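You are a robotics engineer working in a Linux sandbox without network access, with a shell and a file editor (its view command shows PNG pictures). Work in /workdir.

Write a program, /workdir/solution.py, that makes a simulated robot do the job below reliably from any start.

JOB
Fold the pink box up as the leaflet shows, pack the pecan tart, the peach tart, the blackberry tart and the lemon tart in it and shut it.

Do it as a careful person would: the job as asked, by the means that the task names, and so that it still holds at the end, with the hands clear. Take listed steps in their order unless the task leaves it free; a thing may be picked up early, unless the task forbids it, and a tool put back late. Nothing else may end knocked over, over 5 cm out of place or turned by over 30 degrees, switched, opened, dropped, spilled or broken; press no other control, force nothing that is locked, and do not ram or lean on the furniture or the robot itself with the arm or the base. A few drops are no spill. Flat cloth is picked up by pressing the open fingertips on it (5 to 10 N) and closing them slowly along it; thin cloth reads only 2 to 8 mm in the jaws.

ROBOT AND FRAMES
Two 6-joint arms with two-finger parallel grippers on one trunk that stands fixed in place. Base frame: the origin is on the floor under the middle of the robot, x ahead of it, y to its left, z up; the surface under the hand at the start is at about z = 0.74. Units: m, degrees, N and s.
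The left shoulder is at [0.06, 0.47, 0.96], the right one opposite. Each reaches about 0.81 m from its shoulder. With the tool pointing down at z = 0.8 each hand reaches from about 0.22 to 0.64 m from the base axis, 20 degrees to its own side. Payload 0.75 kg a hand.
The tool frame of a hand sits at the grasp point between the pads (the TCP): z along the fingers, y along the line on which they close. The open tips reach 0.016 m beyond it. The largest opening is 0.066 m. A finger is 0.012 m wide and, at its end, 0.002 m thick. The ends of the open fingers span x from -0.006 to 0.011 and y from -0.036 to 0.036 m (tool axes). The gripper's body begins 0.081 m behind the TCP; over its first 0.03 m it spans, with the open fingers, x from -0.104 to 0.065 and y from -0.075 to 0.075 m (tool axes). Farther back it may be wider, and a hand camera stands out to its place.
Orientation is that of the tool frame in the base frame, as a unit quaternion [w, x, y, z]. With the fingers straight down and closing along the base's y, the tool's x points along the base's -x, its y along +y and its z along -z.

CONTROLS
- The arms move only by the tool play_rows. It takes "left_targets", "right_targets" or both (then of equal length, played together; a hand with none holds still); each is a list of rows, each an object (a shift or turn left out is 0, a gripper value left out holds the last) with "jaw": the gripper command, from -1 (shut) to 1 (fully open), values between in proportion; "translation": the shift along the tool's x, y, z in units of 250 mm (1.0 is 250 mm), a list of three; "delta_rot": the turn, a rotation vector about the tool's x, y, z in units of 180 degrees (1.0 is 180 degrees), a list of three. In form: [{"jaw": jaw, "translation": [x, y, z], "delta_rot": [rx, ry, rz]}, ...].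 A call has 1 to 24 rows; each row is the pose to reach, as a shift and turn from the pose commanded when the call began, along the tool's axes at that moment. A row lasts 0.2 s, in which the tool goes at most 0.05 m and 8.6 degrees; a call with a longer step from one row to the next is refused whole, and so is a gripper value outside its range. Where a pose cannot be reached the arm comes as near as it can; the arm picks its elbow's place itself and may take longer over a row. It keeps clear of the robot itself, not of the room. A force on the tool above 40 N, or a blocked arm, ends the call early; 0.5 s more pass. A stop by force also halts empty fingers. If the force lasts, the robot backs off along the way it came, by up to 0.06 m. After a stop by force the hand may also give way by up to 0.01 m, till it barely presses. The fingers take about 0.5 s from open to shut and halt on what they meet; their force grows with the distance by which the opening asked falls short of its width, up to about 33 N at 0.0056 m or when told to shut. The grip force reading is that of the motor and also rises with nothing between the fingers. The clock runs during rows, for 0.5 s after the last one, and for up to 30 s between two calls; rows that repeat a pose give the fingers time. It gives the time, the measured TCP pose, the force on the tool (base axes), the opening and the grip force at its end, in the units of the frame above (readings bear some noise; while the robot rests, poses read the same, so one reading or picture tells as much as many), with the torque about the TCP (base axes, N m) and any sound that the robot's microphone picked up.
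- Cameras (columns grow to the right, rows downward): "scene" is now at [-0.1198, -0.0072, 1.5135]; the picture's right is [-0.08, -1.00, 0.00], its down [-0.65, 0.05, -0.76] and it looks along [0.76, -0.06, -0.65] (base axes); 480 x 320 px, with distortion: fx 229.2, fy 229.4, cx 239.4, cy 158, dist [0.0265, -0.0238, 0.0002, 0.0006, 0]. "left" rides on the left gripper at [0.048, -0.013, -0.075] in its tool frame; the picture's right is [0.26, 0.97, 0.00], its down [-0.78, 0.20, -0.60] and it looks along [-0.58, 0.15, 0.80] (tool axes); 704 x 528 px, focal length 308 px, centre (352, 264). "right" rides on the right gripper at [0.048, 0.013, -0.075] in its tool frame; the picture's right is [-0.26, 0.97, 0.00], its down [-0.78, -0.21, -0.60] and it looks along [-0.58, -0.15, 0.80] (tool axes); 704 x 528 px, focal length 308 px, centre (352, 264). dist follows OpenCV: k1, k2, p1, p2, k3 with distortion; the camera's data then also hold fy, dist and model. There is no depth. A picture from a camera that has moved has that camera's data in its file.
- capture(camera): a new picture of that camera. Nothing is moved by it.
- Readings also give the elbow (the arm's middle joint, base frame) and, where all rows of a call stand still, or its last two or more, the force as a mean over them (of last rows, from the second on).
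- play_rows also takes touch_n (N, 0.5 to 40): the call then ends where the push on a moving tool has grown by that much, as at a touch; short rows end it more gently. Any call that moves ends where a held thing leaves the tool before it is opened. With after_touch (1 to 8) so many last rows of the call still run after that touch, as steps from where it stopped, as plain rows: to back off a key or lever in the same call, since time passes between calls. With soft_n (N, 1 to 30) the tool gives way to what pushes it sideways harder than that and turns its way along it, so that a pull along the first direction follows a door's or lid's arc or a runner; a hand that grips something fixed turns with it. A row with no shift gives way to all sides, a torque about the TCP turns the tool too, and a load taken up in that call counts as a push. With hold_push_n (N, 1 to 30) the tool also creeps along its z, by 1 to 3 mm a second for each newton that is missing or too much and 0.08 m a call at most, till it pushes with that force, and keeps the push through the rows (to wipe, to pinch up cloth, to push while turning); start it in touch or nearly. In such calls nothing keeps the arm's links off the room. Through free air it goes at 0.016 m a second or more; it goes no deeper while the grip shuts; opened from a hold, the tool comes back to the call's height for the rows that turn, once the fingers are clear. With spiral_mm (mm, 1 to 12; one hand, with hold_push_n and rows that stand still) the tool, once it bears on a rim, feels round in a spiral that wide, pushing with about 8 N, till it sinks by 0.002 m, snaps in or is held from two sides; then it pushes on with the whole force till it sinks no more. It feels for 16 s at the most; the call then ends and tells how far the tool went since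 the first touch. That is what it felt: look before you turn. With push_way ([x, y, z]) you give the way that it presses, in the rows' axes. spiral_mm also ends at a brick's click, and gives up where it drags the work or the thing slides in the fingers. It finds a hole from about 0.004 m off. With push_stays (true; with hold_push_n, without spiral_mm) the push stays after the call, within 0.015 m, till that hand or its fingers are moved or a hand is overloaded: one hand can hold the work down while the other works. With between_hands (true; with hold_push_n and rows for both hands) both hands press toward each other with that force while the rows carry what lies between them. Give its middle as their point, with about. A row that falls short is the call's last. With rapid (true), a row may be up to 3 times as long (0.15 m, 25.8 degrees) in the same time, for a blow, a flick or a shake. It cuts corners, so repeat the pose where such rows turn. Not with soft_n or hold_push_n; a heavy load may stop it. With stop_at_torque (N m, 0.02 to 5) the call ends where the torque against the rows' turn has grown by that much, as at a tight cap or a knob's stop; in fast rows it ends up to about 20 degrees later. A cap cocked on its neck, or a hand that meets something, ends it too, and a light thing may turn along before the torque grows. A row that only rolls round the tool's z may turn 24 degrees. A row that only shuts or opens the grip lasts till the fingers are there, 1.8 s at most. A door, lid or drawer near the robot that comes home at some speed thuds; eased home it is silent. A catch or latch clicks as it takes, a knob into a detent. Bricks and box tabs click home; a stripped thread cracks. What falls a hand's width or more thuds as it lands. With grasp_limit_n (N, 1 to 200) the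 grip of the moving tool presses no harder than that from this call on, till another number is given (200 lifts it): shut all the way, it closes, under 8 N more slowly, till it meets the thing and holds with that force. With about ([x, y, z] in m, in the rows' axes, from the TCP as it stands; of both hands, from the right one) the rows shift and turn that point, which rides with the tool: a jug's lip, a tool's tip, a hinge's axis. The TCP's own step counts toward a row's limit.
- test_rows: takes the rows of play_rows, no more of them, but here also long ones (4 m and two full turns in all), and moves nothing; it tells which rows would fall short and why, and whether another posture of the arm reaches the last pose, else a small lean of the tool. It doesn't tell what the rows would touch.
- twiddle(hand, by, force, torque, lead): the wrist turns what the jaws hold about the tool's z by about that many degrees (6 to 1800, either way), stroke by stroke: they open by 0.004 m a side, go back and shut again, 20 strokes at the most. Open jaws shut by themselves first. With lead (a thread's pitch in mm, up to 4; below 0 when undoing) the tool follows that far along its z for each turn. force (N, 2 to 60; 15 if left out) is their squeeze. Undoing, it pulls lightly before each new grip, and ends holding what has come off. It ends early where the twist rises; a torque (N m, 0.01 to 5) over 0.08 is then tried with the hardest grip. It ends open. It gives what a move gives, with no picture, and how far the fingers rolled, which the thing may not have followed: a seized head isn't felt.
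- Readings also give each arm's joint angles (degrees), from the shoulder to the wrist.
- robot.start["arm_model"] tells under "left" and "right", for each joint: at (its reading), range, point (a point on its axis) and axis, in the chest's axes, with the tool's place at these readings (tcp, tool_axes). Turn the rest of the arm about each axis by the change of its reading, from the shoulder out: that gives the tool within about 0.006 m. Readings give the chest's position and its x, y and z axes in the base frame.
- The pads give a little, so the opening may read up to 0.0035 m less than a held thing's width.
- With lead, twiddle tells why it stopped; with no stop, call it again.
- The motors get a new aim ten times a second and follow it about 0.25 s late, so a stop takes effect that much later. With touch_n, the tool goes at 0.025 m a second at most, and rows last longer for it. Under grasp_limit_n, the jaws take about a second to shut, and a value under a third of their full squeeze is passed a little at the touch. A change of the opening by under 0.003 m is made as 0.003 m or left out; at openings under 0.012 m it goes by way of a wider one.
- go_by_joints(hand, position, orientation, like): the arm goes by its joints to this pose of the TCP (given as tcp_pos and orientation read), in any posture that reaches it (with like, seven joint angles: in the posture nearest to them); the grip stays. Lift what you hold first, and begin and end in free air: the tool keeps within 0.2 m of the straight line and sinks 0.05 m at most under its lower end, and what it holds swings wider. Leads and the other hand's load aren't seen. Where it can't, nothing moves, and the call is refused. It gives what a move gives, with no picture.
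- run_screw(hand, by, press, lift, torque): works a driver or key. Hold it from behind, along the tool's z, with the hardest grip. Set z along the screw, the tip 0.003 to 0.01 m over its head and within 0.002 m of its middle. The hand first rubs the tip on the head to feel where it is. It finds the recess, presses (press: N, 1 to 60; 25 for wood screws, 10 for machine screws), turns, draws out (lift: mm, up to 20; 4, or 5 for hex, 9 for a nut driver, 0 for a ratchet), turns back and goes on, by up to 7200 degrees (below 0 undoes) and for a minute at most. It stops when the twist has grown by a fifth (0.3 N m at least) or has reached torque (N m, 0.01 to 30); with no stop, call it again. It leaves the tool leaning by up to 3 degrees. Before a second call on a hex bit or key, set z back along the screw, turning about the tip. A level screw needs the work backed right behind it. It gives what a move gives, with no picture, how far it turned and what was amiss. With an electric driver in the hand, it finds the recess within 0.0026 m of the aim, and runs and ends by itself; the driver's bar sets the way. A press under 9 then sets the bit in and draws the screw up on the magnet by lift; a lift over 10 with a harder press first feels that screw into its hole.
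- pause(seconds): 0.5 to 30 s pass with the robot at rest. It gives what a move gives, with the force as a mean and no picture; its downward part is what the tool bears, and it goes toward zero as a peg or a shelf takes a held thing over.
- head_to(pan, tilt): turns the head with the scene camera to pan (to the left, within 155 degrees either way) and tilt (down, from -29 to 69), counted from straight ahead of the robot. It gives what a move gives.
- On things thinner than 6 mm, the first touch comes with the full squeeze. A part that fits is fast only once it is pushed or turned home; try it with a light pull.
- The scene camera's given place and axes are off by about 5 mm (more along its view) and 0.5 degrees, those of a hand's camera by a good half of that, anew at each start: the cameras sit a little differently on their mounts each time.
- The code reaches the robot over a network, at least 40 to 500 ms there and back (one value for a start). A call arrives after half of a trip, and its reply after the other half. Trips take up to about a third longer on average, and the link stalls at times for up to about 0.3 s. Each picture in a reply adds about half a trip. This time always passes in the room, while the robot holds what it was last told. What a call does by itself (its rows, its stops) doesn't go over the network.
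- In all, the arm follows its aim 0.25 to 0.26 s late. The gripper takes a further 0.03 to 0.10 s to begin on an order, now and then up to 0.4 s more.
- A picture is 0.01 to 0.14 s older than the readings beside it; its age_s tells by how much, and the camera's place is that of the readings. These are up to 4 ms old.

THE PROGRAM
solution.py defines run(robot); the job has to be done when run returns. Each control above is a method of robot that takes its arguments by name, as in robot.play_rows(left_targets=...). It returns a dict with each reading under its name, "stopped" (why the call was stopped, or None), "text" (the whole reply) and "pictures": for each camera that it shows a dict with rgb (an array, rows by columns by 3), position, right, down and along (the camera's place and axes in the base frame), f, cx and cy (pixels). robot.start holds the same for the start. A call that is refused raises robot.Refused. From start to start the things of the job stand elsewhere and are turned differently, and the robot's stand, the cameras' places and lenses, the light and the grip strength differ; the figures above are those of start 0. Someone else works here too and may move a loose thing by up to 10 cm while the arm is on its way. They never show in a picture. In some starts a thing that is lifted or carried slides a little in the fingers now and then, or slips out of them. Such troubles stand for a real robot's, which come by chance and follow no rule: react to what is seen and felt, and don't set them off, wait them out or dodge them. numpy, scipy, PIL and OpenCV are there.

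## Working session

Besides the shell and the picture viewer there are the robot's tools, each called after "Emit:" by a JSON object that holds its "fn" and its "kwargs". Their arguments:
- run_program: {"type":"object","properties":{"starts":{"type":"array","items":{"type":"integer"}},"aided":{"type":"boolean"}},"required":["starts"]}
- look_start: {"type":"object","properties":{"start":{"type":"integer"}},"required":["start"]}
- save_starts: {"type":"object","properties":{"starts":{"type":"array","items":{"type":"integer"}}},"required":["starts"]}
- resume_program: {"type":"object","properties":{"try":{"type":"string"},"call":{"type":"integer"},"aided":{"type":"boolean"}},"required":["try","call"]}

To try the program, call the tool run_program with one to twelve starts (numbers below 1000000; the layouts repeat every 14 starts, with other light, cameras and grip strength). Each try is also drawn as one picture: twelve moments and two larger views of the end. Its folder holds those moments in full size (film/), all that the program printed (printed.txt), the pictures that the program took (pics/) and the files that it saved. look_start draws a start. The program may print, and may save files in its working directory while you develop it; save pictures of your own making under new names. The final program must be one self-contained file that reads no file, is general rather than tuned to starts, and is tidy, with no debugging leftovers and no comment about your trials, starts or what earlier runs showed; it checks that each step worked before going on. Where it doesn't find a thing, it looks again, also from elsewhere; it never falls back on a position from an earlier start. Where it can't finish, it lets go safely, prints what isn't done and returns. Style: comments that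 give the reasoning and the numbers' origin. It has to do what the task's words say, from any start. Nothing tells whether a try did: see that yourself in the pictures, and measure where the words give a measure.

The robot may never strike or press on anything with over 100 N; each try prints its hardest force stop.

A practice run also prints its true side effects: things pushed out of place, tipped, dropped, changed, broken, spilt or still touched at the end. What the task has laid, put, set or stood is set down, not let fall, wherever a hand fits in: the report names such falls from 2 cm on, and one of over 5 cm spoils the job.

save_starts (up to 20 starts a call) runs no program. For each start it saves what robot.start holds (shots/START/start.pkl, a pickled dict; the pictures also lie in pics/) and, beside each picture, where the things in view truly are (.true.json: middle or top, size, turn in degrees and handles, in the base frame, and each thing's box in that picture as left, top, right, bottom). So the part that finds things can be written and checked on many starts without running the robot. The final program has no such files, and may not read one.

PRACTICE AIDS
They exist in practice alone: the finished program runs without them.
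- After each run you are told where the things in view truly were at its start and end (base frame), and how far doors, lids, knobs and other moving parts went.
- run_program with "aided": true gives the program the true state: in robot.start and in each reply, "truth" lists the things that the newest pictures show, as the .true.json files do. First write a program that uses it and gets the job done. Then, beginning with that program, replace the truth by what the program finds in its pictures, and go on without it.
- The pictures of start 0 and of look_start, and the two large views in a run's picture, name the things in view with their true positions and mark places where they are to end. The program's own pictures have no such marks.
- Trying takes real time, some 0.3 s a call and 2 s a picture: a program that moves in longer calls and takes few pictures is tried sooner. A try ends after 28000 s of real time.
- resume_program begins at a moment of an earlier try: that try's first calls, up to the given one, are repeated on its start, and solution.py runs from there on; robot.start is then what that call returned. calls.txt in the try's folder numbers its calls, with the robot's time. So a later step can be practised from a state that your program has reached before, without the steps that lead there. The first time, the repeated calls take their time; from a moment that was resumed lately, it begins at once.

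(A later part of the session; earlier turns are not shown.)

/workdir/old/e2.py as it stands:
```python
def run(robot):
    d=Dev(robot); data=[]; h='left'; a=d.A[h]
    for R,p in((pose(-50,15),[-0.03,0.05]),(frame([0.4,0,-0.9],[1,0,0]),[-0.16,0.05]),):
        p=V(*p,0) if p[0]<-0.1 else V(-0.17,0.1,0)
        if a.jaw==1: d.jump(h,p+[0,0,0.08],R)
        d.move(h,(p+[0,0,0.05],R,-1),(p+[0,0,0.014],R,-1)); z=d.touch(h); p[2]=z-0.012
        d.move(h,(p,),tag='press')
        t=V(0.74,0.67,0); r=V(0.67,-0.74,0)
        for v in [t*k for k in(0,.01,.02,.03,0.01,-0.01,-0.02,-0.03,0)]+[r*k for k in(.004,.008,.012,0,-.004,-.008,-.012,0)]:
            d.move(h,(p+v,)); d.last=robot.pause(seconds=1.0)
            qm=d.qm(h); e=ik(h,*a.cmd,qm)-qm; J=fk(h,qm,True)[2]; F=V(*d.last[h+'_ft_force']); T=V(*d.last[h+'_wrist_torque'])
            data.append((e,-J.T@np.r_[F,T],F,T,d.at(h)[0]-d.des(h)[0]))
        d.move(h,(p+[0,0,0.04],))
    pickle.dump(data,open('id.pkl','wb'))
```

Emit:
{"fn": "resume_program", "kwargs": {"try": "061_start8", "call": 580, "aided": true}}

```text
start 8: the program ran to its end; ended at 1238 s after 27 calls; force stops 0; side effects: tart box lid is still touched; picture: runs/062_start8/film.png
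truly, at the start (base frame, m): pink box middle [0.445, 0.049, 0.741], turned 1.0 degrees; pecan tart middle [0.453, -0.267, 0.755], turned -179.0 degrees; pink box inside top [0.445, 0.051, 0.743], turned 1.0 degrees; peach tart middle [0.371, -0.269, 0.755], turned -142.0 degrees; blackberry tart middle [0.455, -0.357, 0.755], turned -105.0 degrees; lemon tart middle [0.373, -0.359, 0.755], turned -68.0 degrees; small baking sheet middle [0.413, -0.313, 0.744], turned -179.0 degrees; pink box left side middle [0.343, 0.048, 0.741], turned to -0.0 degrees (shut 90.0, open 0.0); pink box left front ear middle [0.344, -0.059, 0.741], turned to -0.0 degrees (shut 90.0, open 0.0); pink box left back ear middle [0.342, 0.155, 0.741], turned to 0.0 degrees (shut 90.0, open 0.0); pink box front wall middle [0.446, -0.058, 0.741], turned to -0.0 degrees (shut 90.0, open 0.0); pink box wall top middle [0.446, -0.087, 0.741], turned to -0.0 degrees (shut 90.0, open 0.0); pink box inner wall middle [0.446, -0.115, 0.741], turned to 0.0 degrees (shut 90.0, open 0.0); pink box back wall middle [0.444, 0.157, 0.741], turned to -0.0 degrees (shut 90.0, open 0.0); pink box left lid wing middle [0.351, 0.261, 0.741], turned to 0.0 degrees (shut 90.0, open 0.0); pink box right side middle [0.547, 0.05, 0.741], turned to -0.0 degrees (shut 90.0, open 0.0)
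truly, at the end (base frame, m): pink box middle [0.419, -0.179, 0.741], turned 0.0 degrees; pecan tart middle [0.388, -0.143, 0.754], turned 120.0 degrees; pink box inside top [0.419, -0.178, 0.743], turned 0.0 degrees; peach tart middle [0.448, -0.148, 0.754], turned -140.0 degrees; blackberry tart middle [0.39, -0.208, 0.754], turned -76.0 degrees; lemon tart middle [0.449, -0.21, 0.754], turned 53.0 degrees; pink box lid middle [0.42, -0.086, 0.869], turned to 2.9 degrees (shut 90.0, open 0.0); pink box left lid wing middle [0.348, -0.105, 0.873], turned to 91.7 degrees (shut 90.0, open 0.0); pink box back wall middle [0.42, -0.095, 0.767], turned to 82.8 degrees (shut 90.0, open 0.0); pink box right lid wing middle [0.491, -0.105, 0.873], turned to 90.9 degrees (shut 90.0, open 0.0); pink box left back ear middle [0.371, -0.1, 0.768], turned to 89.0 degrees (shut 90.0, open 0.0); pink box right back ear middle [0.468, -0.101, 0.768], turned to 89.0 degrees (shut 90.0, open 0.0); pink box lid flap middle [0.42, -0.101, 0.947], turned to 87.7 degrees (shut 90.0, open 0.0); pink box left side middle [0.342, -0.179, 0.767], turned to 88.6 degrees (shut 90.0, open 0.0); pink box right side middle [0.497, -0.18, 0.767], turned to 88.7 degrees (shut 90.0, open 0.0); pink box wall top middle [0.419, -0.258, 0.793], turned to 79.8 degrees (shut 90.0, open 0.0)
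truly, parts that move: pink box left side turns from 90 (shut) to 0 (open) degrees: -0 at the start, -0 to 88.9 on the way, 88.6 at the end; pink box left front ear turns from 90 (shut) to 0 (open) degrees: -0 at the start, -0 to -0 on the way, -0 at the end; pink box left back ear turns from 90 (shut) to 0 (open) degrees: 0 at the start, 0 to 90 on the way, 89 at the end; pink box front wall turns from 90 (shut) to 0 (open) degrees: -0 at the start, -0 to 89.5 on the way, 89.5 at the end; pink box wall top turns from 90 (shut) to 0 (open) degrees: -0 at the start, -0 to 79.8 on the way, 79.8 at the end; pink box inner wall turns from 90 (shut) to 0 (open) degrees: 0 at the start, 0 to 99.3 on the way, 99.3 at the end; pink box back wall turns from 90 (shut) to 0 (open) degrees: -0 at the start, -0 to 90.5 on the way, 82.8 at the end; pink box left lid wing turns from 90 (shut) to 0 (open) degrees: 0 at the start, 0 to 91.8 on the way, 91.7 at the end
```

```bash
cd /workdir && ls && cat mk.sh && cat e2.py
```

```text
L.py
__pycache__
cal.pkl
dbg
dbgv.py
dev1.py
dev2.py
e1.py
e2.py
e3.py
kin0.py
klib.py
lg.sh
lib0.py
mk.sh
mont.py
off.py
old
p1_core.py
p3_box.py
p4_vis.py
p4b_scene.py
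p4c_tarts.py
p5_eyes.py
p6_steps.py
pics
pl.py
rect.py
runs
sc.py
shots
solution.py
start0
t1.py
t2.py
t3.py
t4.py
t5.py
t6.py
t7.py
t8.py
t9.py
t9b.py
vis0.py
cat p1_core.py p3_box.py p4_vis.py p4b_scene.py p4c_tarts.py p5_eyes.py p6_steps.py dbgv.py dev2.py $1 > solution.py; python3 -m py_compile solution.py
def main(robot):
    j,done=begin(robot,'061_start8/ck_packed.pkl'); rig,eyes=j.rig,j.eyes; L,R=rig.arms
    box=j.box; back=box.axes@Y; across=box.axes@X; bw=box.angle['back wall']
    def horn(twist,span=0.019):
        Rm=leaning(-back,35,0); return box.point(0,-0.083,0.036)-span/2*Rm[:,1]+TIP_HALF*abs((Rm@twist)[2,0])*Z,Rm@twist
    tw=j.plan([R],lambda t:[backed(horn(t),0.06),horn(t)])[1]
    p,Rr=horn(tw); rig.travel(R,p+0.06*Z,Rr,0.03)
    rig.move(R,Way(p+0.004*Z),Way()); rig.settle(R); rig.move(R,Way(width=0.019),Way(),Way(p),Way()); j.note('horn',R)
    def corner(name,a,b):
        F,t=box.folded({'back wall':a,'lid':b}).frames()[name]; return t+F@vec(0,PANELS[name][1][:,1].max(),-CARD/2)
    def behind(Rm,a,b,depth):
        e=max(a+b,67); d=cos(e)*back+sin(e)*Z
        return against(corner('lid',a,b)-depth*d,sin(e)*back-cos(e)*Z,Rm)
    A=[(a,max(0,(a-30)/8),0.055) for a in (bw-6,30,40,50,60,70,80,90)]
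    D=[(90,b,d) for b,d in ((20,0.05),(30,0.047),(40,0.044),(50,0.041),(58,0.038),(66,0.036),(74,0.034),(82,0.032),(90,0.03))]
    opts=[]
    for lean,roll in product((42,38,34),(90,270)):
        Rm=leaning(back,lean,roll); poses=[(behind(Rm,*s),Rm) for s in A+D]
        if Rm[2,0]>0: opts.append((42-lean,L,poses,Rm))
    Rm=rig.choose(opts,things=np.zeros((0,3)))
    first=behind(Rm,*A[0]); rig.travel(L,first+0.07*back+0.03*Z,Rm,0); rig.move(L,Way(first+0.02*back))
    def go(st,push=0*Z,n=1):
        rig.move(L,*[Way(behind(Rm,*s),push=push) for s in st],*[Way()]*n,step=0.008); j.note(str(st[-1]),L)
    go(A[:2]); go(A[2:4]); go(A[4:6]); go(A[6:]); j.scene('A'); go(D[:2]); go(D[2:4]);  j.scene('B'); j.ck('C')
    go(D[4:5],-1*back); go(D[5:6],-1*back-2*Z); go(D[6:7],-back-3*Z); go(D[7:8],-back-3*Z); j.note('R',R); j.scene('D2'); j.ck('D')
    rig.move(R,Way(push=0*Z),Way(*backed(R.pose(),0.06))); j.note('R off',L)
    go(D[8:],-1*back-8*Z,3); j.scene('shut'); j.ck('shut')
    rig.move(L,Way(push=0*Z),Way(behind(Rm,*D[-1])+0.01*Z),Way()); j.note('lift10',L)
    rig.move(L,Way(behind(Rm,*D[-1])+0.04*Z),Way()); j.note('lift40',L); j.scene('end')
```

```bash
cd /workdir && cat p1_core.py
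```

```text
import copy
import re
from contextlib import suppress
from itertools import product

import cv2
import numpy as np
from scipy.ndimage import map_coordinates
from scipy.optimize import least_squares
from scipy.spatial.transform import Rotation

MM = 0.001
TABLE = 0.74
X, Y, Z = np.eye(3)


class Trouble(Exception):
    """A step did not come off; the caller looks again and retries or gives up."""


class Stopped(Trouble):
    """The robot ended a move early: too much force, or the held thing left the fingers."""


# ---------------------------------------------------------------- geometry

def vec(*values):
    return np.array(values, float)


def unit(v):
    return v / np.linalg.norm(v)


def sin(degrees):
    return np.sin(np.radians(degrees))


def cos(degrees):
    return np.cos(np.radians(degrees))


def rot(rotvec):
    return cv2.Rodrigues(np.array(rotvec, float))[0]


def turn(axis, degrees):
    return rot(axis * np.radians(degrees))


def rotvec(R):
    return Rotation.from_matrix(R).as_rotvec()


def wrap(degrees):
    return (degrees + 180) % 360 - 180


def hand_axes(fingers, closing):
    """Tool orientation from the way the fingers point and the line on which they close."""
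    z = unit(fingers)
    y = unit(closing - z * (closing @ z))
    return np.stack([np.cross(y, z), y, z], 1)


# ---------------------------------------------------------------- the arm

# Link lengths are those of robot.start["arm_model"].
UPPER_ARM = vec(0.06, 0, 0.3)
FOREARM = 0.3
WRIST_TO_TCP = 0.1997
JOINTS = [0, 1, 3, 4, 5, 6]                    # the third of the seven readings is a dummy
Q_LOW = np.radians([-175, -104, 2, -175, -105, -175])
Q_HIGH = np.radians([175, 70, 178, 175, 126, 175])
# The joints are springs with dry friction, measured by coming to postures from both sides:
# each stops short of its command by BAND (rad, more under load) and hangs by SAG per N m of
# the links' weight. STIFFNESS (N m/rad) turns a wanted push into an overshoot of the command.
BAND = np.radians([0.16, 0.2, 0.38, 0.16, 0.19, 0.15])
BAND_PER_LOAD = np.radians([0, 0.082, 0, 0, 0, 0])
SAG = np.radians([0, 0.145, 0.135, 0.5, 0.3, 0])
STIFFNESS = vec(66, 280, 280, 20, 60, 20)
OPENING = 0.066
TIP = vec(0.0034, 0, 0.0167)                   # midway between the fingertips, from the TCP
TIP_HALF = 0.005                               # half the width of a fingertip


# The hand's rail, its two cameras and the wrist, from the tip (mm): x range, half width, z range.
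BLOCKS = [((-28, 22), 75, (-132, -98)), ((-107, -63), 22, (-172, -112)),
          ((42, 62), 24, (-107, -87)), ((-35, 35), 40, (-240, -150))]
HAND_BODY = MM * np.array([(x, y, z) for xs, side, zs in BLOCKS for x in xs
                           for y in np.linspace(-side, side, 2 + side // 25) for z in zs])


def finger_points(width, heights=(0, 0.02, 0.045, 0.07)):
    """Corners of the fingers, which widen by 0.3 a side and thicken by 0.36 per unit from the tip."""
    return np.array([(x * (TIP_HALF + 0.3 * h), y * (width / 2 + t), -h)
                     for h in heights for t in (0.07 * h, 0.002 + 0.36 * h) for x in (-1, 1) for y in (-1, 1)])


def hand_room(points, p, R, width=None):
    """How far the points are from the hand's body, and from its fingers if their opening is given."""
    x, y, z = ((points - p) @ R).T / MM
    gaps = [[x0 - x, x - x1, abs(y) - side, z0 - z, z - z1] for (x0, x1), side, (z0, z1) in BLOCKS]
    if width is not None:
        gaps.append([abs(x) - TIP_HALF / MM + 0.3 * z, abs(y) - width / 2 / MM - 2 + 0.36 * z, z, z, -100 - z])
    return MM * np.max(gaps, axis=1).min(initial=1000)


def _about_y(a):
    return np.array([[np.cos(a), 0, np.sin(a)], [0, 1, 0], [-np.sin(a), 0, np.cos(a)]])


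def _about_z(a):
    return np.array([[np.cos(a), -np.sin(a), 0], [np.sin(a), np.cos(a), 0], [0, 0, 1]])


class Arm:
    """Kinematics of one arm and what it was last told. Poses are those of the fingertips."""

    def __init__(self, name):
        self.name = name
        self.sign = -1.0 if name == "left" else 1.0
        self.shoulder = vec(0.06, -0.47 * self.sign, 0.96)
        self.zero = np.zeros(6)                # true joint angles less their readings
        self.trim = np.zeros(6)                # what settling has added to the command
        self.way = np.zeros(6)                 # -1 or 1: the way each joint last went
        self.q = None                          # true joint angles aimed at
        self.sent = None                       # TCP pose last commanded
        self.adrift = True                     # that pose is known to some millimetres only
        self.width = OPENING
        self.push = np.zeros(3)

    def chain(self, q):
        """Tip position, orientation, and each joint's axis and a point on it."""
        waist = _about_z(self.sign * q[0])
        upper = waist @ _about_y(q[1])
        fore = upper @ _about_y(q[2])
        rolled = fore @ _about_z(self.sign * q[3])
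        R = rolled @ _about_y(q[4]) @ _about_z(self.sign * q[5])
        elbow = self.shoulder + upper @ UPPER_ARM
        wrist = elbow + fore[:, 2] * FOREARM
        axes = [self.sign * Z, waist[:, 1], waist[:, 1], self.sign * fore[:, 2], rolled[:, 1],
                self.sign * R[:, 2]]
        points = [self.shoulder, self.shoulder, elbow, wrist, wrist, wrist]
        return wrist + R @ (TIP + WRIST_TO_TCP * Z), R, np.array(axes), np.array(points)

    def fk(self, q):
        return self.chain(q)[:2]

    def place_wrist(self, wrist):
        """The first three joint angles, elbow up; None when out of reach."""
        w = wrist - self.shoulder
        upper = np.linalg.norm(UPPER_ARM)
        c = (w @ w - upper ** 2 - FOREARM ** 2) / (2 * upper * FOREARM)
        if c > 0.9999:
            return None
        bend, crook = np.arccos(c), np.arctan2(UPPER_ARM[0], UPPER_ARM[2])
        pitch = (np.arctan2(np.hypot(w[0], w[1]), w[2]) - crook
                 - np.arctan2(FOREARM * np.sin(bend), upper + FOREARM * np.cos(bend)))
        return vec(self.sign * np.arctan2(w[1], w[0]), pitch, bend + crook)

    def ik(self, p, R):
        """Joint angles with the wrist bent downward; None when out of reach."""
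        q = self.place_wrist(p - R @ (TIP + WRIST_TO_TCP * Z))
        if q is None:
            return None
        M = (_about_z(self.sign * q[0]) @ _about_y(q[1] + q[2])).T @ R
        return np.r_[q, self.sign * np.arctan2(M[1, 2], M[0, 2]), np.arccos(np.clip(M[2, 2], -1, 1)),
                     self.sign * np.arctan2(M[2, 1], -M[2, 0])]

    def pose(self):
        return self.fk(self.q)

    def command(self, q, push):
        """The TCP pose to ask for so that the arm comes to rest at q, pushing with push."""
        self.way = np.clip(self.way + (q - self.q) / np.radians(0.1), -1, 1)
        self.q, self.push = q, push
        p, R, axes, points = self.chain(q)
        links = ((0.8, points[1:3].mean(0), 2), (0.75, points[2:4].mean(0), 3), (0.9, points[3] + 0.09 * R[:, 2], 6))
        load = sum(-9.81 * mass * np.cross(axes, centre - points)[:, 2] * (np.arange(6) < joints)
                   for mass, centre, joints in links)
        lead = (self.way * (BAND + BAND_PER_LOAD * abs(load)) - SAG * load + self.trim
                + np.cross(axes, p - points) @ push / STIFFNESS)
        p, R = self.fk(q - self.zero + lead)
        return p - R @ TIP, R

    def outline(self, q):
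        """Points that stand for the hand and the forearm in checks of clearance."""
        p, R, _, points = self.chain(q)
        return np.vstack([p + HAND_BODY @ R.T, p, p - 0.05 * R[:, 2], np.linspace(points[2], points[3], 5)])


class Way:
    """A waypoint: tip position, orientation, jaw opening and push; None keeps the last value."""

    def __init__(self, p=None, R=None, width=None, push=None):
        self.p, self.R, self.width, self.push = p, R, width, push


class Rig:
    """Moves the arms. All poses are true ones in the base frame."""

    def __init__(self, robot):
        self.robot = robot
        self.reply = robot.start
        self.clicks = 0
        self.left, self.right = self.arms = Arm("left"), Arm("right")
        self.far_limit = lambda points: 0.66 - points[:, 0]
        self.things = lambda: np.zeros((0, 3))  # points of all that stands on the table
        for arm in self.arms:
            self.resync(arm)

    def other(self, arm):
        return self.right if arm is self.left else self.left

    def read_tcp(self, arm):
        w, x, y, z = self.reply[arm.name + "_orientation"]
        return np.array(self.reply[arm.name + "_tcp_pos"]), Rotation.from_quat([x, y, z, w]).as_matrix()

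    def read_joints(self, arm):
        """From the pose, which is given more finely than the joint angles are."""
        p, R = self.read_tcp(arm)
        q = arm.ik(p + R @ TIP, R)
        return np.radians(self.reply[arm.name + "_joint angles"])[JOINTS] if q is None else q

    def where(self, arm):
        return arm.fk(self.read_joints(arm) + arm.zero)

    def gap(self, arm):
        return self.reply[arm.name + "_width"]

    def resync(self, arm, moving=False):
        """After a stop the measured pose is the commanded one, but a hand that moved gives way by 10 mm."""
        arm.q, arm.way, arm.adrift = self.read_joints(arm) + arm.zero, np.zeros(6), True
        p, R = self.read_tcp(arm)
        sag = arm.command(arm.q, np.zeros(3))[0] - p
        arm.sent = p + moving * sag * min(1, 0.01 / np.linalg.norm(sag)), R

    def anchor(self, arm):
        """Rows are relative, so fix the commanded pose by an absolute move where the arm stands."""
        p, R = arm.command(arm.q, np.zeros(3))
        x, y, z, w = Rotation.from_matrix(R).as_quat()
        like = np.insert(np.degrees(arm.q - arm.zero), 2, 0)
        self.reply = self.robot.go_by_joints(hand=arm.name, position=list(p), orientation=[w, x, y, z],
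                                             like=list(like))
        arm.sent, arm.adrift = (p, R), False

    # -- planning

    def margin(self, arm, poses, other=None, things=None):
        """The least room that the poses leave, in degrees at the joints and in mm round the hand."""
        worst, last = np.inf, None
        things = self.things() if things is None else things
        for p, R in poses:
            q = arm.ik(p, R)
            if q is None or (last is not None and abs(q - last)[[3, 5]].max() > 2.5):
                return -np.inf
            last = q
            read = q - arm.zero
            points = arm.outline(q)
            # The robot's own plate ends at x = 0.18 and its top is at z = 0.83.
            plate = np.maximum(points[:, 0] - 0.19, points[:, 2] - 0.86)
            room = min(plate.min(), self.far_limit(points).min(), points[:len(HAND_BODY), 2].min() - TABLE,
                       hand_room(things, p, R))
            if other is not None:
                room = min(room, np.linalg.norm(points[:, None] - other[None], axis=2).min() - 0.035)
            # A shoulder degree is worth about three of the others; a wrist under 15 degrees is near singular.
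            worst = min(worst, room / MM, np.degrees(min((read - Q_LOW).min(), 3 * (Q_HIGH - read)[1],
                                                         (Q_HIGH - read).min(), read[4] - 0.2, read[2] - 0.45)))
        return worst

    def choose(self, options, other=None, things=None, enough=12):
        """Of (cost, arm, poses, result) options the cheapest with room enough, else the roomiest."""
        best, best_score = None, -np.inf
        things = self.things() if things is None else things
        for cost, arm, poses, result in sorted(options, key=lambda option: option[0]):
            if enough - cost <= best_score:
                break
            room = self.margin(arm, poses, other, things)
            if room > 0 and min(room, enough) - cost > best_score:
                best, best_score = result, min(room, enough) - cost
        if best is None:
            raise Trouble("no way to reach the work")
        return best

    # -- moving

    def steps(self, arm, ways, step, turn_step):
        """The waypoints cut into rows of (joint angles, opening, push)."""
        p0, R0 = arm.pose()
        width0, push0, rows = arm.width, arm.push, []
        for way in ways:
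            p, R, width, push = (old if new is None else new for old, new in
                                 zip((p0, R0, width0, push0), (way.p, way.R, way.width, way.push)))
            spin = rotvec(R0.T @ R)
            count = 1 + int(max(np.linalg.norm(p - p0) / step, np.degrees(np.linalg.norm(spin)) / turn_step,
                                np.linalg.norm(push - push0) / 6) - 1e-6)
            for f in np.arange(1, count + 1) / count:
                q = arm.ik(p0 + f * (p - p0), R0 @ rot(f * spin))
                if q is None:
                    raise Trouble("a move leads out of reach")
                rows.append((q, width0 + f * (width - width0) if width * width0 else width,
                             push0 + f * (push - push0)))
            p0, R0, width0, push0 = p, R, width, push
        return rows

    @staticmethod
    def split(tracks):
        """Cuts rows that would step farther than a row may (0.05 m, 8.6 degrees)."""
        last = {arm: arm.sent for arm in tracks}
        result = {arm: [] for arm in tracks}
        for row in zip(*tracks.values()):
            moves = [(arm, p - last[arm][0], rotvec(last[arm][1].T @ R), width)
                     for arm, (p, R, width) in zip(tracks, row)]
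            count = 1 + int(max(max(np.linalg.norm(shift) / 0.047, np.linalg.norm(spin) / 0.143)
                                for _, shift, spin, _ in moves))
            for arm, shift, spin, width in moves:
                p0, R0 = last[arm]
                result[arm] += [(p0 + f * shift, R0 @ rot(f * spin), width)
                                for f in np.arange(1, count + 1) / count]
                last[arm] = result[arm][-1][:2]
        return result

    def play(self, plans, carrying=False, **options):
        """Plays rows of (joint angles, opening, push) for one arm or both."""
        count = max(len(rows) for rows in plans.values())
        tracks = {}
        for arm, rows in plans.items():
            tracks[arm] = [(*arm.command(q, push), width)
                           for q, width, push in rows + rows[-1:] * (count - len(rows))]
            arm.width = rows[-1][1]
        while all(tracks.values()):
            tracks, targets = self.split(tracks), {}
            for arm, track in tracks.items():
                p0, R0 = arm.sent
                targets[arm.name + "_targets"] = [
                    {"translation": list(R0.T @ (p - p0) / 0.25), "delta_rot": list(rotvec(R0.T @ R) / np.pi),
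                     "jaw": float(2 * width / OPENING - 1)} for p, R, width in track[:24]]
                arm.sent = track[:24][-1][:2]
            self.reply = self.robot.play_rows(**targets, **options)
            self.clicks += "".join(re.findall(r"heard:.*", self.reply["text"])).count("click")
            done, reason = 24, self.reply["stopped"]
            if reason:
                aims = {arm: (arm.q, arm.way, arm.push, arm.sent) for arm in self.arms}
                for arm in self.arms:
                    self.resync(arm, arm in tracks)
                # While folding, the robot takes card that slides off a pad for a load that was lost.
                row = re.search(r"row (\d+).*left the tool", reason)
                if carrying or not row:
                    raise Stopped("the arm was stopped: %s" % reason)
                done, count = max(int(row.group(1)) - 1, 1), len(next(iter(tracks.values())))
                for arm, (arm.q, arm.way, arm.push, sent) in aims.items():
                    tracks.setdefault(arm, [(*sent, arm.width)] * count)
            tracks = {arm: track[done:] for arm, track in tracks.items()}

    def move(self, arm, *ways, step=0.02, turn_step=5, **options):
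        self.play({arm: self.steps(arm, ways, step, turn_step)}, **options)

    def travel(self, arm, p, R, width=None, height=0.075, **options):
        """To a pose in free air: over all things on the table, with no part of the hand under height."""
        goal = arm.ik(p, R)
        if goal is None:
            raise Trouble("a pose is out of reach")
        if arm.adrift:
            self.anchor(arm)
        shares, things = np.linspace(0, 1, 121), self.things()
        wrists = np.linspace(*[arm.chain(q)[3][3] for q in (arm.q, goal)], len(shares))
        hands = np.linspace(arm.q[3:], goal[3:], len(shares))
        needs = []
        for wrist, hand in zip(wrists, hands):
            points = arm.outline(np.r_[arm.place_wrist(wrist), hand])
            over = np.linalg.norm(points[:, None, :2] - things[:, :2], axis=2) < 0.05
            needs.append(max(TABLE + height - points[:, 2].min(),
                             (over * (things[:, 2] + 0.015 - points[:, 2:])).max(initial=0)))
        # Rise ahead of need, and steeply at both ends. A raised wrist is drawn in to stay within reach.
        lifts = np.minimum((needs - abs(shares[:, None] - shares)).max(1), 3 * np.minimum(shares, 1 - shares))
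        path = []
        for wrist, hand, lift in zip(wrists - arm.shoulder, hands, lifts):
            reach = max(np.linalg.norm(wrist), 0.58)
            wrist = wrist + lift * Z
            path.append(np.r_[arm.place_wrist(arm.shoulder + wrist * min(1, reach / np.linalg.norm(wrist))), hand])
        poses = [arm.fk(q) for q in path]
        length = np.r_[0, np.cumsum([max(np.linalg.norm(b[0] - a[0]) / 0.03,
                                         np.linalg.norm(rotvec(a[1].T @ b[1])) / 0.095, 1e-6)
                                     for a, b in zip(poses, poses[1:])])]
        marks = np.linspace(0, length[-1], int(length[-1]) + 2)[1:]
        path = np.array(path)
        width = arm.width if width is None else width
        arm.trim = np.zeros(6)
        self.play({arm: [(vec(*(np.interp(m, length, column) for column in path.T)), width, np.zeros(3))
                         for m in marks]}, **options)

    def settle(self, arm, **options):
        """Works off what friction has left of the last move."""
        for _ in range(2):
            if np.linalg.norm(self.where(arm)[0] - arm.pose()[0]) < 0.0015:
                return
            miss = np.clip(arm.q - arm.zero - self.read_joints(arm), -0.01, 0.01)
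            off = abs(miss) > np.radians(0.08)
            arm.trim = arm.trim + 0.7 * miss * off
            arm.way = np.where(off, np.sign(miss), arm.way)
            self.move(arm, Way(), Way(), **options)

    def park(self, arm):
        """High over its own side of the table, out of the other arm's and the scene camera's way."""
        p = vec(0.33, -0.44 * arm.sign, 0.98)
        if np.linalg.norm(arm.pose()[0] - p) > 0.01:
            self.travel(arm, p, hand_axes(-Z, Y), OPENING, height=0.12)
```

```bash
cd /workdir && cat p3_box.py && cat dev2.py
```

```text
# ---------------------------------------------------------------- the box

CARD = 0.003
WALL = 0.0512                                  # from a wall's crease to its top edge
# The blank, in mm, as measured from above. The origin is the middle of the floor and y runs
# toward the lid. Each panel: parent, and its outline, which starts with the crease and runs
# counterclockwise. A name that ends in "+" has a mirror image at negative x.
_BLANK = {
    "floor": (None, [(-76.7, -81.5), (76.7, -81.5), (76.7, 81.5), (-76.7, 81.5)]),
    "side+": ("floor", [(76.5, 78.5), (76.5, -78.5), (127.7, -78.5), (127.7, 78.5)]),
    "front ear+": ("side+", [(125.8, -78.5), (79.7, -78.5), (79.7, -138), (115.5, -138), (125.8, -118)]),
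    "back ear+": ("side+", [(79.5, 78.5), (125.8, 78.5), (125.8, 116.5), (115.5, 136.8), (79.5, 136.8)]),
    "front wall": ("floor", [(78, -81.5), (-78, -81.5), (-78, -132.7), (78, -132.7)]),
    "wall top": ("front wall", [(74, -132.7), (-74, -132.7), (-74, -139.3), (74, -139.3)]),
    "inner wall": ("wall top", [(72.7, -139.3), (-72.7, -139.3), (-72.7, -188.2), (-59.5, -188.2),
                                (-59, -191.2), (-26.5, -191.2), (-26, -188.2), (26, -188.2),
                                (26.5, -191.2), (59, -191.2), (59.5, -188.2), (72.7, -188.2)]),
    "back wall": ("floor", [(-76.6, 81.5), (76.6, 81.5), (76.6, 133), (-76.6, 133)]),
    "lid": ("back wall", [(-72.3, 133), (72.3, 133), (72.3, 285.5), (-72.3, 285.5)]),
    "wing+": ("lid", [(71.5, 278.8), (71.5, 138), (80, 140.5), (88, 145), (97.2, 155), (107.3, 170),
                      (115, 185.5), (115, 263)]),
    "flap": ("lid", [(-68, 285.5), (68, 285.5), (55.3, 328.3), (-55.3, 328.3)]),
}
PANELS = {}
for _name, (_parent, _outline) in _BLANK.items():
    _outline = np.array(_outline) * MM
    PANELS[_name] = _parent, _outline
    if _name.endswith("+"):
        PANELS[_name.replace("+", "-")] = (_parent.replace("+", "-"),
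                                           np.roll(_outline[::-1], 2, axis=0) * [-1, 1])
CREASES = [name for name in PANELS if name != "floor"]


class Box:
    """Where the box stands and how far each crease is folded, in degrees."""

    def __init__(self, x, y, yaw):
        self.x, self.y, self.yaw = x, y, yaw
        self.angle = dict.fromkeys(CREASES, 0.0)

    def copy(self, **changes):
        twin = Box(self.x, self.y, self.yaw)
        twin.angle = dict(self.angle)
        twin.__dict__.update(changes)
        return twin

    def folded(self, angles):
        return self.copy(angle={**self.angle, **angles})

    @property
    def axes(self):
        return turn(Z, self.yaw)

    def point(self, x, y, z):
        """A point given from the middle of the floor, with z from the table."""
        return vec(self.x, self.y, TABLE) + self.axes @ vec(x, y, z)

    def frames(self):
        """For each panel (R, t), which take the flat blank's mid-plane to the base frame."""
        frames = {"floor": (self.axes, self.point(0, 0, CARD / 2))}
        for name in CREASES:
            parent, outline = PANELS[name]
            R, t = frames[parent]
            a, b = np.c_[outline[:2], [0, 0]]
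            fold = turn(unit(b - a), self.angle[name])
            frames[name] = R @ fold, t + R @ (a - fold @ a)
        return frames

    def crease(self, name):
        """The crease's middle, and the ways outward, along it and inward-up, with the flap unfolded."""
        parent, outline = PANELS[name]
        R, t = self.frames()[parent]
        a, b = np.c_[outline[:2], [0, 0]]
        along = unit(b - a)
        return t + R @ (a + b) / 2, R @ np.cross(Z, along), R @ along, R[:, 2]

    def edge(self, name):
        """How far out from its crease, and how high over it, a flap ends."""
        angle, end = 0, np.zeros(2)
        for panel in (name, "inner wall") if name == "wall top" else (name,):
            angle += self.angle[panel]
            end += reach_of(panel) * vec(cos(angle), sin(angle))
        return end

    def middle(self, name):
        R, t = self.frames()[name]
        return t + R @ np.r_[PANELS[name][1].mean(0), 0]


def reach_of(name):
    """How far a flap stands out from its crease, not counting tabs."""
    outline = PANELS[name][1]
    along = unit(outline[1] - outline[0])
    return ((outline - outline[0]) @ [-along[1], along[0]]).max() - 0.003 * (name == "inner wall")

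_F=open("log.txt","a")
def log(*a): _F.write(" ".join(str(x) for x in a)+"\n"); _F.flush()
JL=False
class Spy:
    def __init__(s,robot): s._r=robot; s.start=robot.start; s.Refused=robot.Refused; s.n=0; s.tb=truth_box(robot.start.get('truth')); s.T={}; s.live=None; s.take(robot.start)
    def take(s,r):
        s.live=r.get('truth'); s.tb=truth_box(s.live,s.tb)
        for t in s.live or []: s.T[t['name']]=t
        if r.get('stopped'): log('   STOP',s.n,r['stopped'][:260])
        if 'text' in r:
            for l in r['text'].split('\n'):
                if l and not l.startswith(('left','right','time','chest','head')) and any(w in l for w in('sound','click','thud','hear')): log('   TEXT',s.n,l[:150])
    def __getattr__(s,k):
        f=getattr(s._r,k)
        def g(**kw):
            s.n+=1; r=f(**kw); s.take(r); return r
        return g
class DEyes(Eyes):
    count=0
    def snap(s,arm):
        v=Eyes.snap(s,arm); s.count+=1; spy=s.rig.robot
        pickle.dump(dict(rgb=v.rgb,hand=arm.name,t=v.t,R=v.R,focal=v.focal,centre=v.centre,slack=v.slack,exp=s.box.__dict__,truth=spy.tb and spy.tb.__dict__,T=spy.live),open('v%03d.pkl'%s.count,'wb')); return v
    def glance(s,arm,creases=(),**k):
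        r=Eyes.glance(s,arm,creases,**k); spy=s.rig.robot
        draw(s.views[-1],s.box,'v%03d_%s.png'%(s.count,arm.name))
        log('LOOK%d'%s.count,'' if r else 'FAILED',show(s.box.folded({k:0 for k in CREASES if k not in creases})),'sup %d/%d'%support(s.views,s.box),'sd',' '.join('%.1f'%v for k,v in s.doubt.items() if k in creases),'| true',show(spy.tb.folded({k:0 for k in CREASES if k not in creases})) if spy.tb else '')
        return r
    def spot_tarts(s,arm,middle,reach):
        DBG.clear(); r=Eyes.spot_tarts(s,arm,middle,reach); T={k:np.array(t['centre']) for k,t in s.rig.robot.T.items() if k.endswith(' tart')}; o=[]
        for (kind,c),g in zip(r,DBG):
            n=min(T,key=lambda n:np.linalg.norm(T[n]-c)) if T else None
            o.append('%s%s %s %s'%(kind[:4],'' if not T or n.startswith(kind) else '!'+n,((c-(T[n] if T else 0))[:2]*1000).round(1),g[:10]))
        log('TARTS%d'%s.count,'; '.join(o),'next',DBG[-1]); return r
class DJob(Job):
    def __init__(s,robot):
        s.rig=Rig(Spy(robot)); s.eyes=DEyes(s.rig); s.left,s.right=s.rig.arms
    def note(s,tag,arm=None):
        spy=s.rig.robot; o=''
        if arm:
            p,R=s.rig.where(arm); o='%s e%s F%s w%.1f'%(arm.name[0].upper(),np.round(s.box.axes.T@(p-arm.pose()[0])*1000,1),np.round(s.rig.reply[arm.name+'_ft_force']).astype(int),s.rig.gap(arm)*1000)
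        if arm and JL: o+=' dq%s way%s'%(np.degrees(s.rig.read_joints(arm)+arm.zero-arm.q).round(2),arm.way.round().astype(int))
        live=[t['name'] for t in spy.live or []]; tb=spy.tb
        if tb is not None:
            tb=tb.folded({k:0 for k,v in TN.items() if 'pink box '+v not in live}); pb=spy.T.get('pink box',{})
            o+=' '+show(tb)+(' TILT%s z%s'%(pb.get('tilt'),pb['centre'][2]) if pb.get('tilt') else '')
        log('#%d'%spy.n,tag,o)
    def scene(s,tag):
        r=s.rig.robot.capture(camera='scene'); Image.fromarray(r['pictures']['scene']['rgb']).save('c%03d_%s.png'%(s.rig.robot.n,tag))
    def shot(s,arm,tag):
        r=s.rig.robot.capture(camera=arm.name); Image.fromarray(r['pictures'][arm.name]['rgb']).save('c%03d_%s_%s.png'%(s.rig.robot.n,tag,arm.name))
    def ck(s,tag):
        st=dict(n=s.rig.robot.n,count=s.eyes.count,arms=[a.__dict__ for a in s.rig.arms],box=s.box.__dict__,mount=[s.eyes.mount[a] for a in s.rig.arms],slack=[s.eyes.slack[a] for a in s.rig.arms],tb=s.rig.robot.tb and s.rig.robot.tb.__dict__,T=s.rig.robot.T,start=s.start0,extra=getattr(s,'extra',{}),tarts=s.eyes.tarts)
        pickle.dump(st,open('ck_%s.pkl'%tag,'wb')); log('CK',tag,'call',s.rig.robot.n,'t',s.rig.reply['time'])
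def mkbox(d):
    b=Box(0,0,0); b.__dict__.update(d); return b
def begin(robot,ck=None):
    if robot.start['time']<1:
        j=DJob(robot); j.start0={k:v for k,v in robot.start.items()}; return j,False
    st=pickle.load(open('/workdir/runs/'+ck,'rb'))
    class R0: start=st['start']; Refused=robot.Refused
    j=DJob(R0); j.start0=st['start']; spy=j.rig.robot; spy._r=robot; spy.n=st['n']; spy.T=st['T']; spy.tb=st['tb'] and mkbox(st['tb']); j.eyes.count=st['count']; j.extra=st['extra']
    if 'left_tcp_pos' in robot.start: j.rig.reply=robot.start
    for a,d,m,sl in zip(j.rig.arms,st['arms'],st['mount'],st['slack']): a.adrift=False; a.__dict__.update(d); j.eyes.mount[a]=m; j.eyes.slack[a]=sl
    j.eyes.box=mkbox(st['box']); j.eyes.tarts=st.get('tarts',[]); return j,True
def run(robot):
    import traceback
    try: main(robot)
    except Exception: log(traceback.format_exc()[-900:])
```

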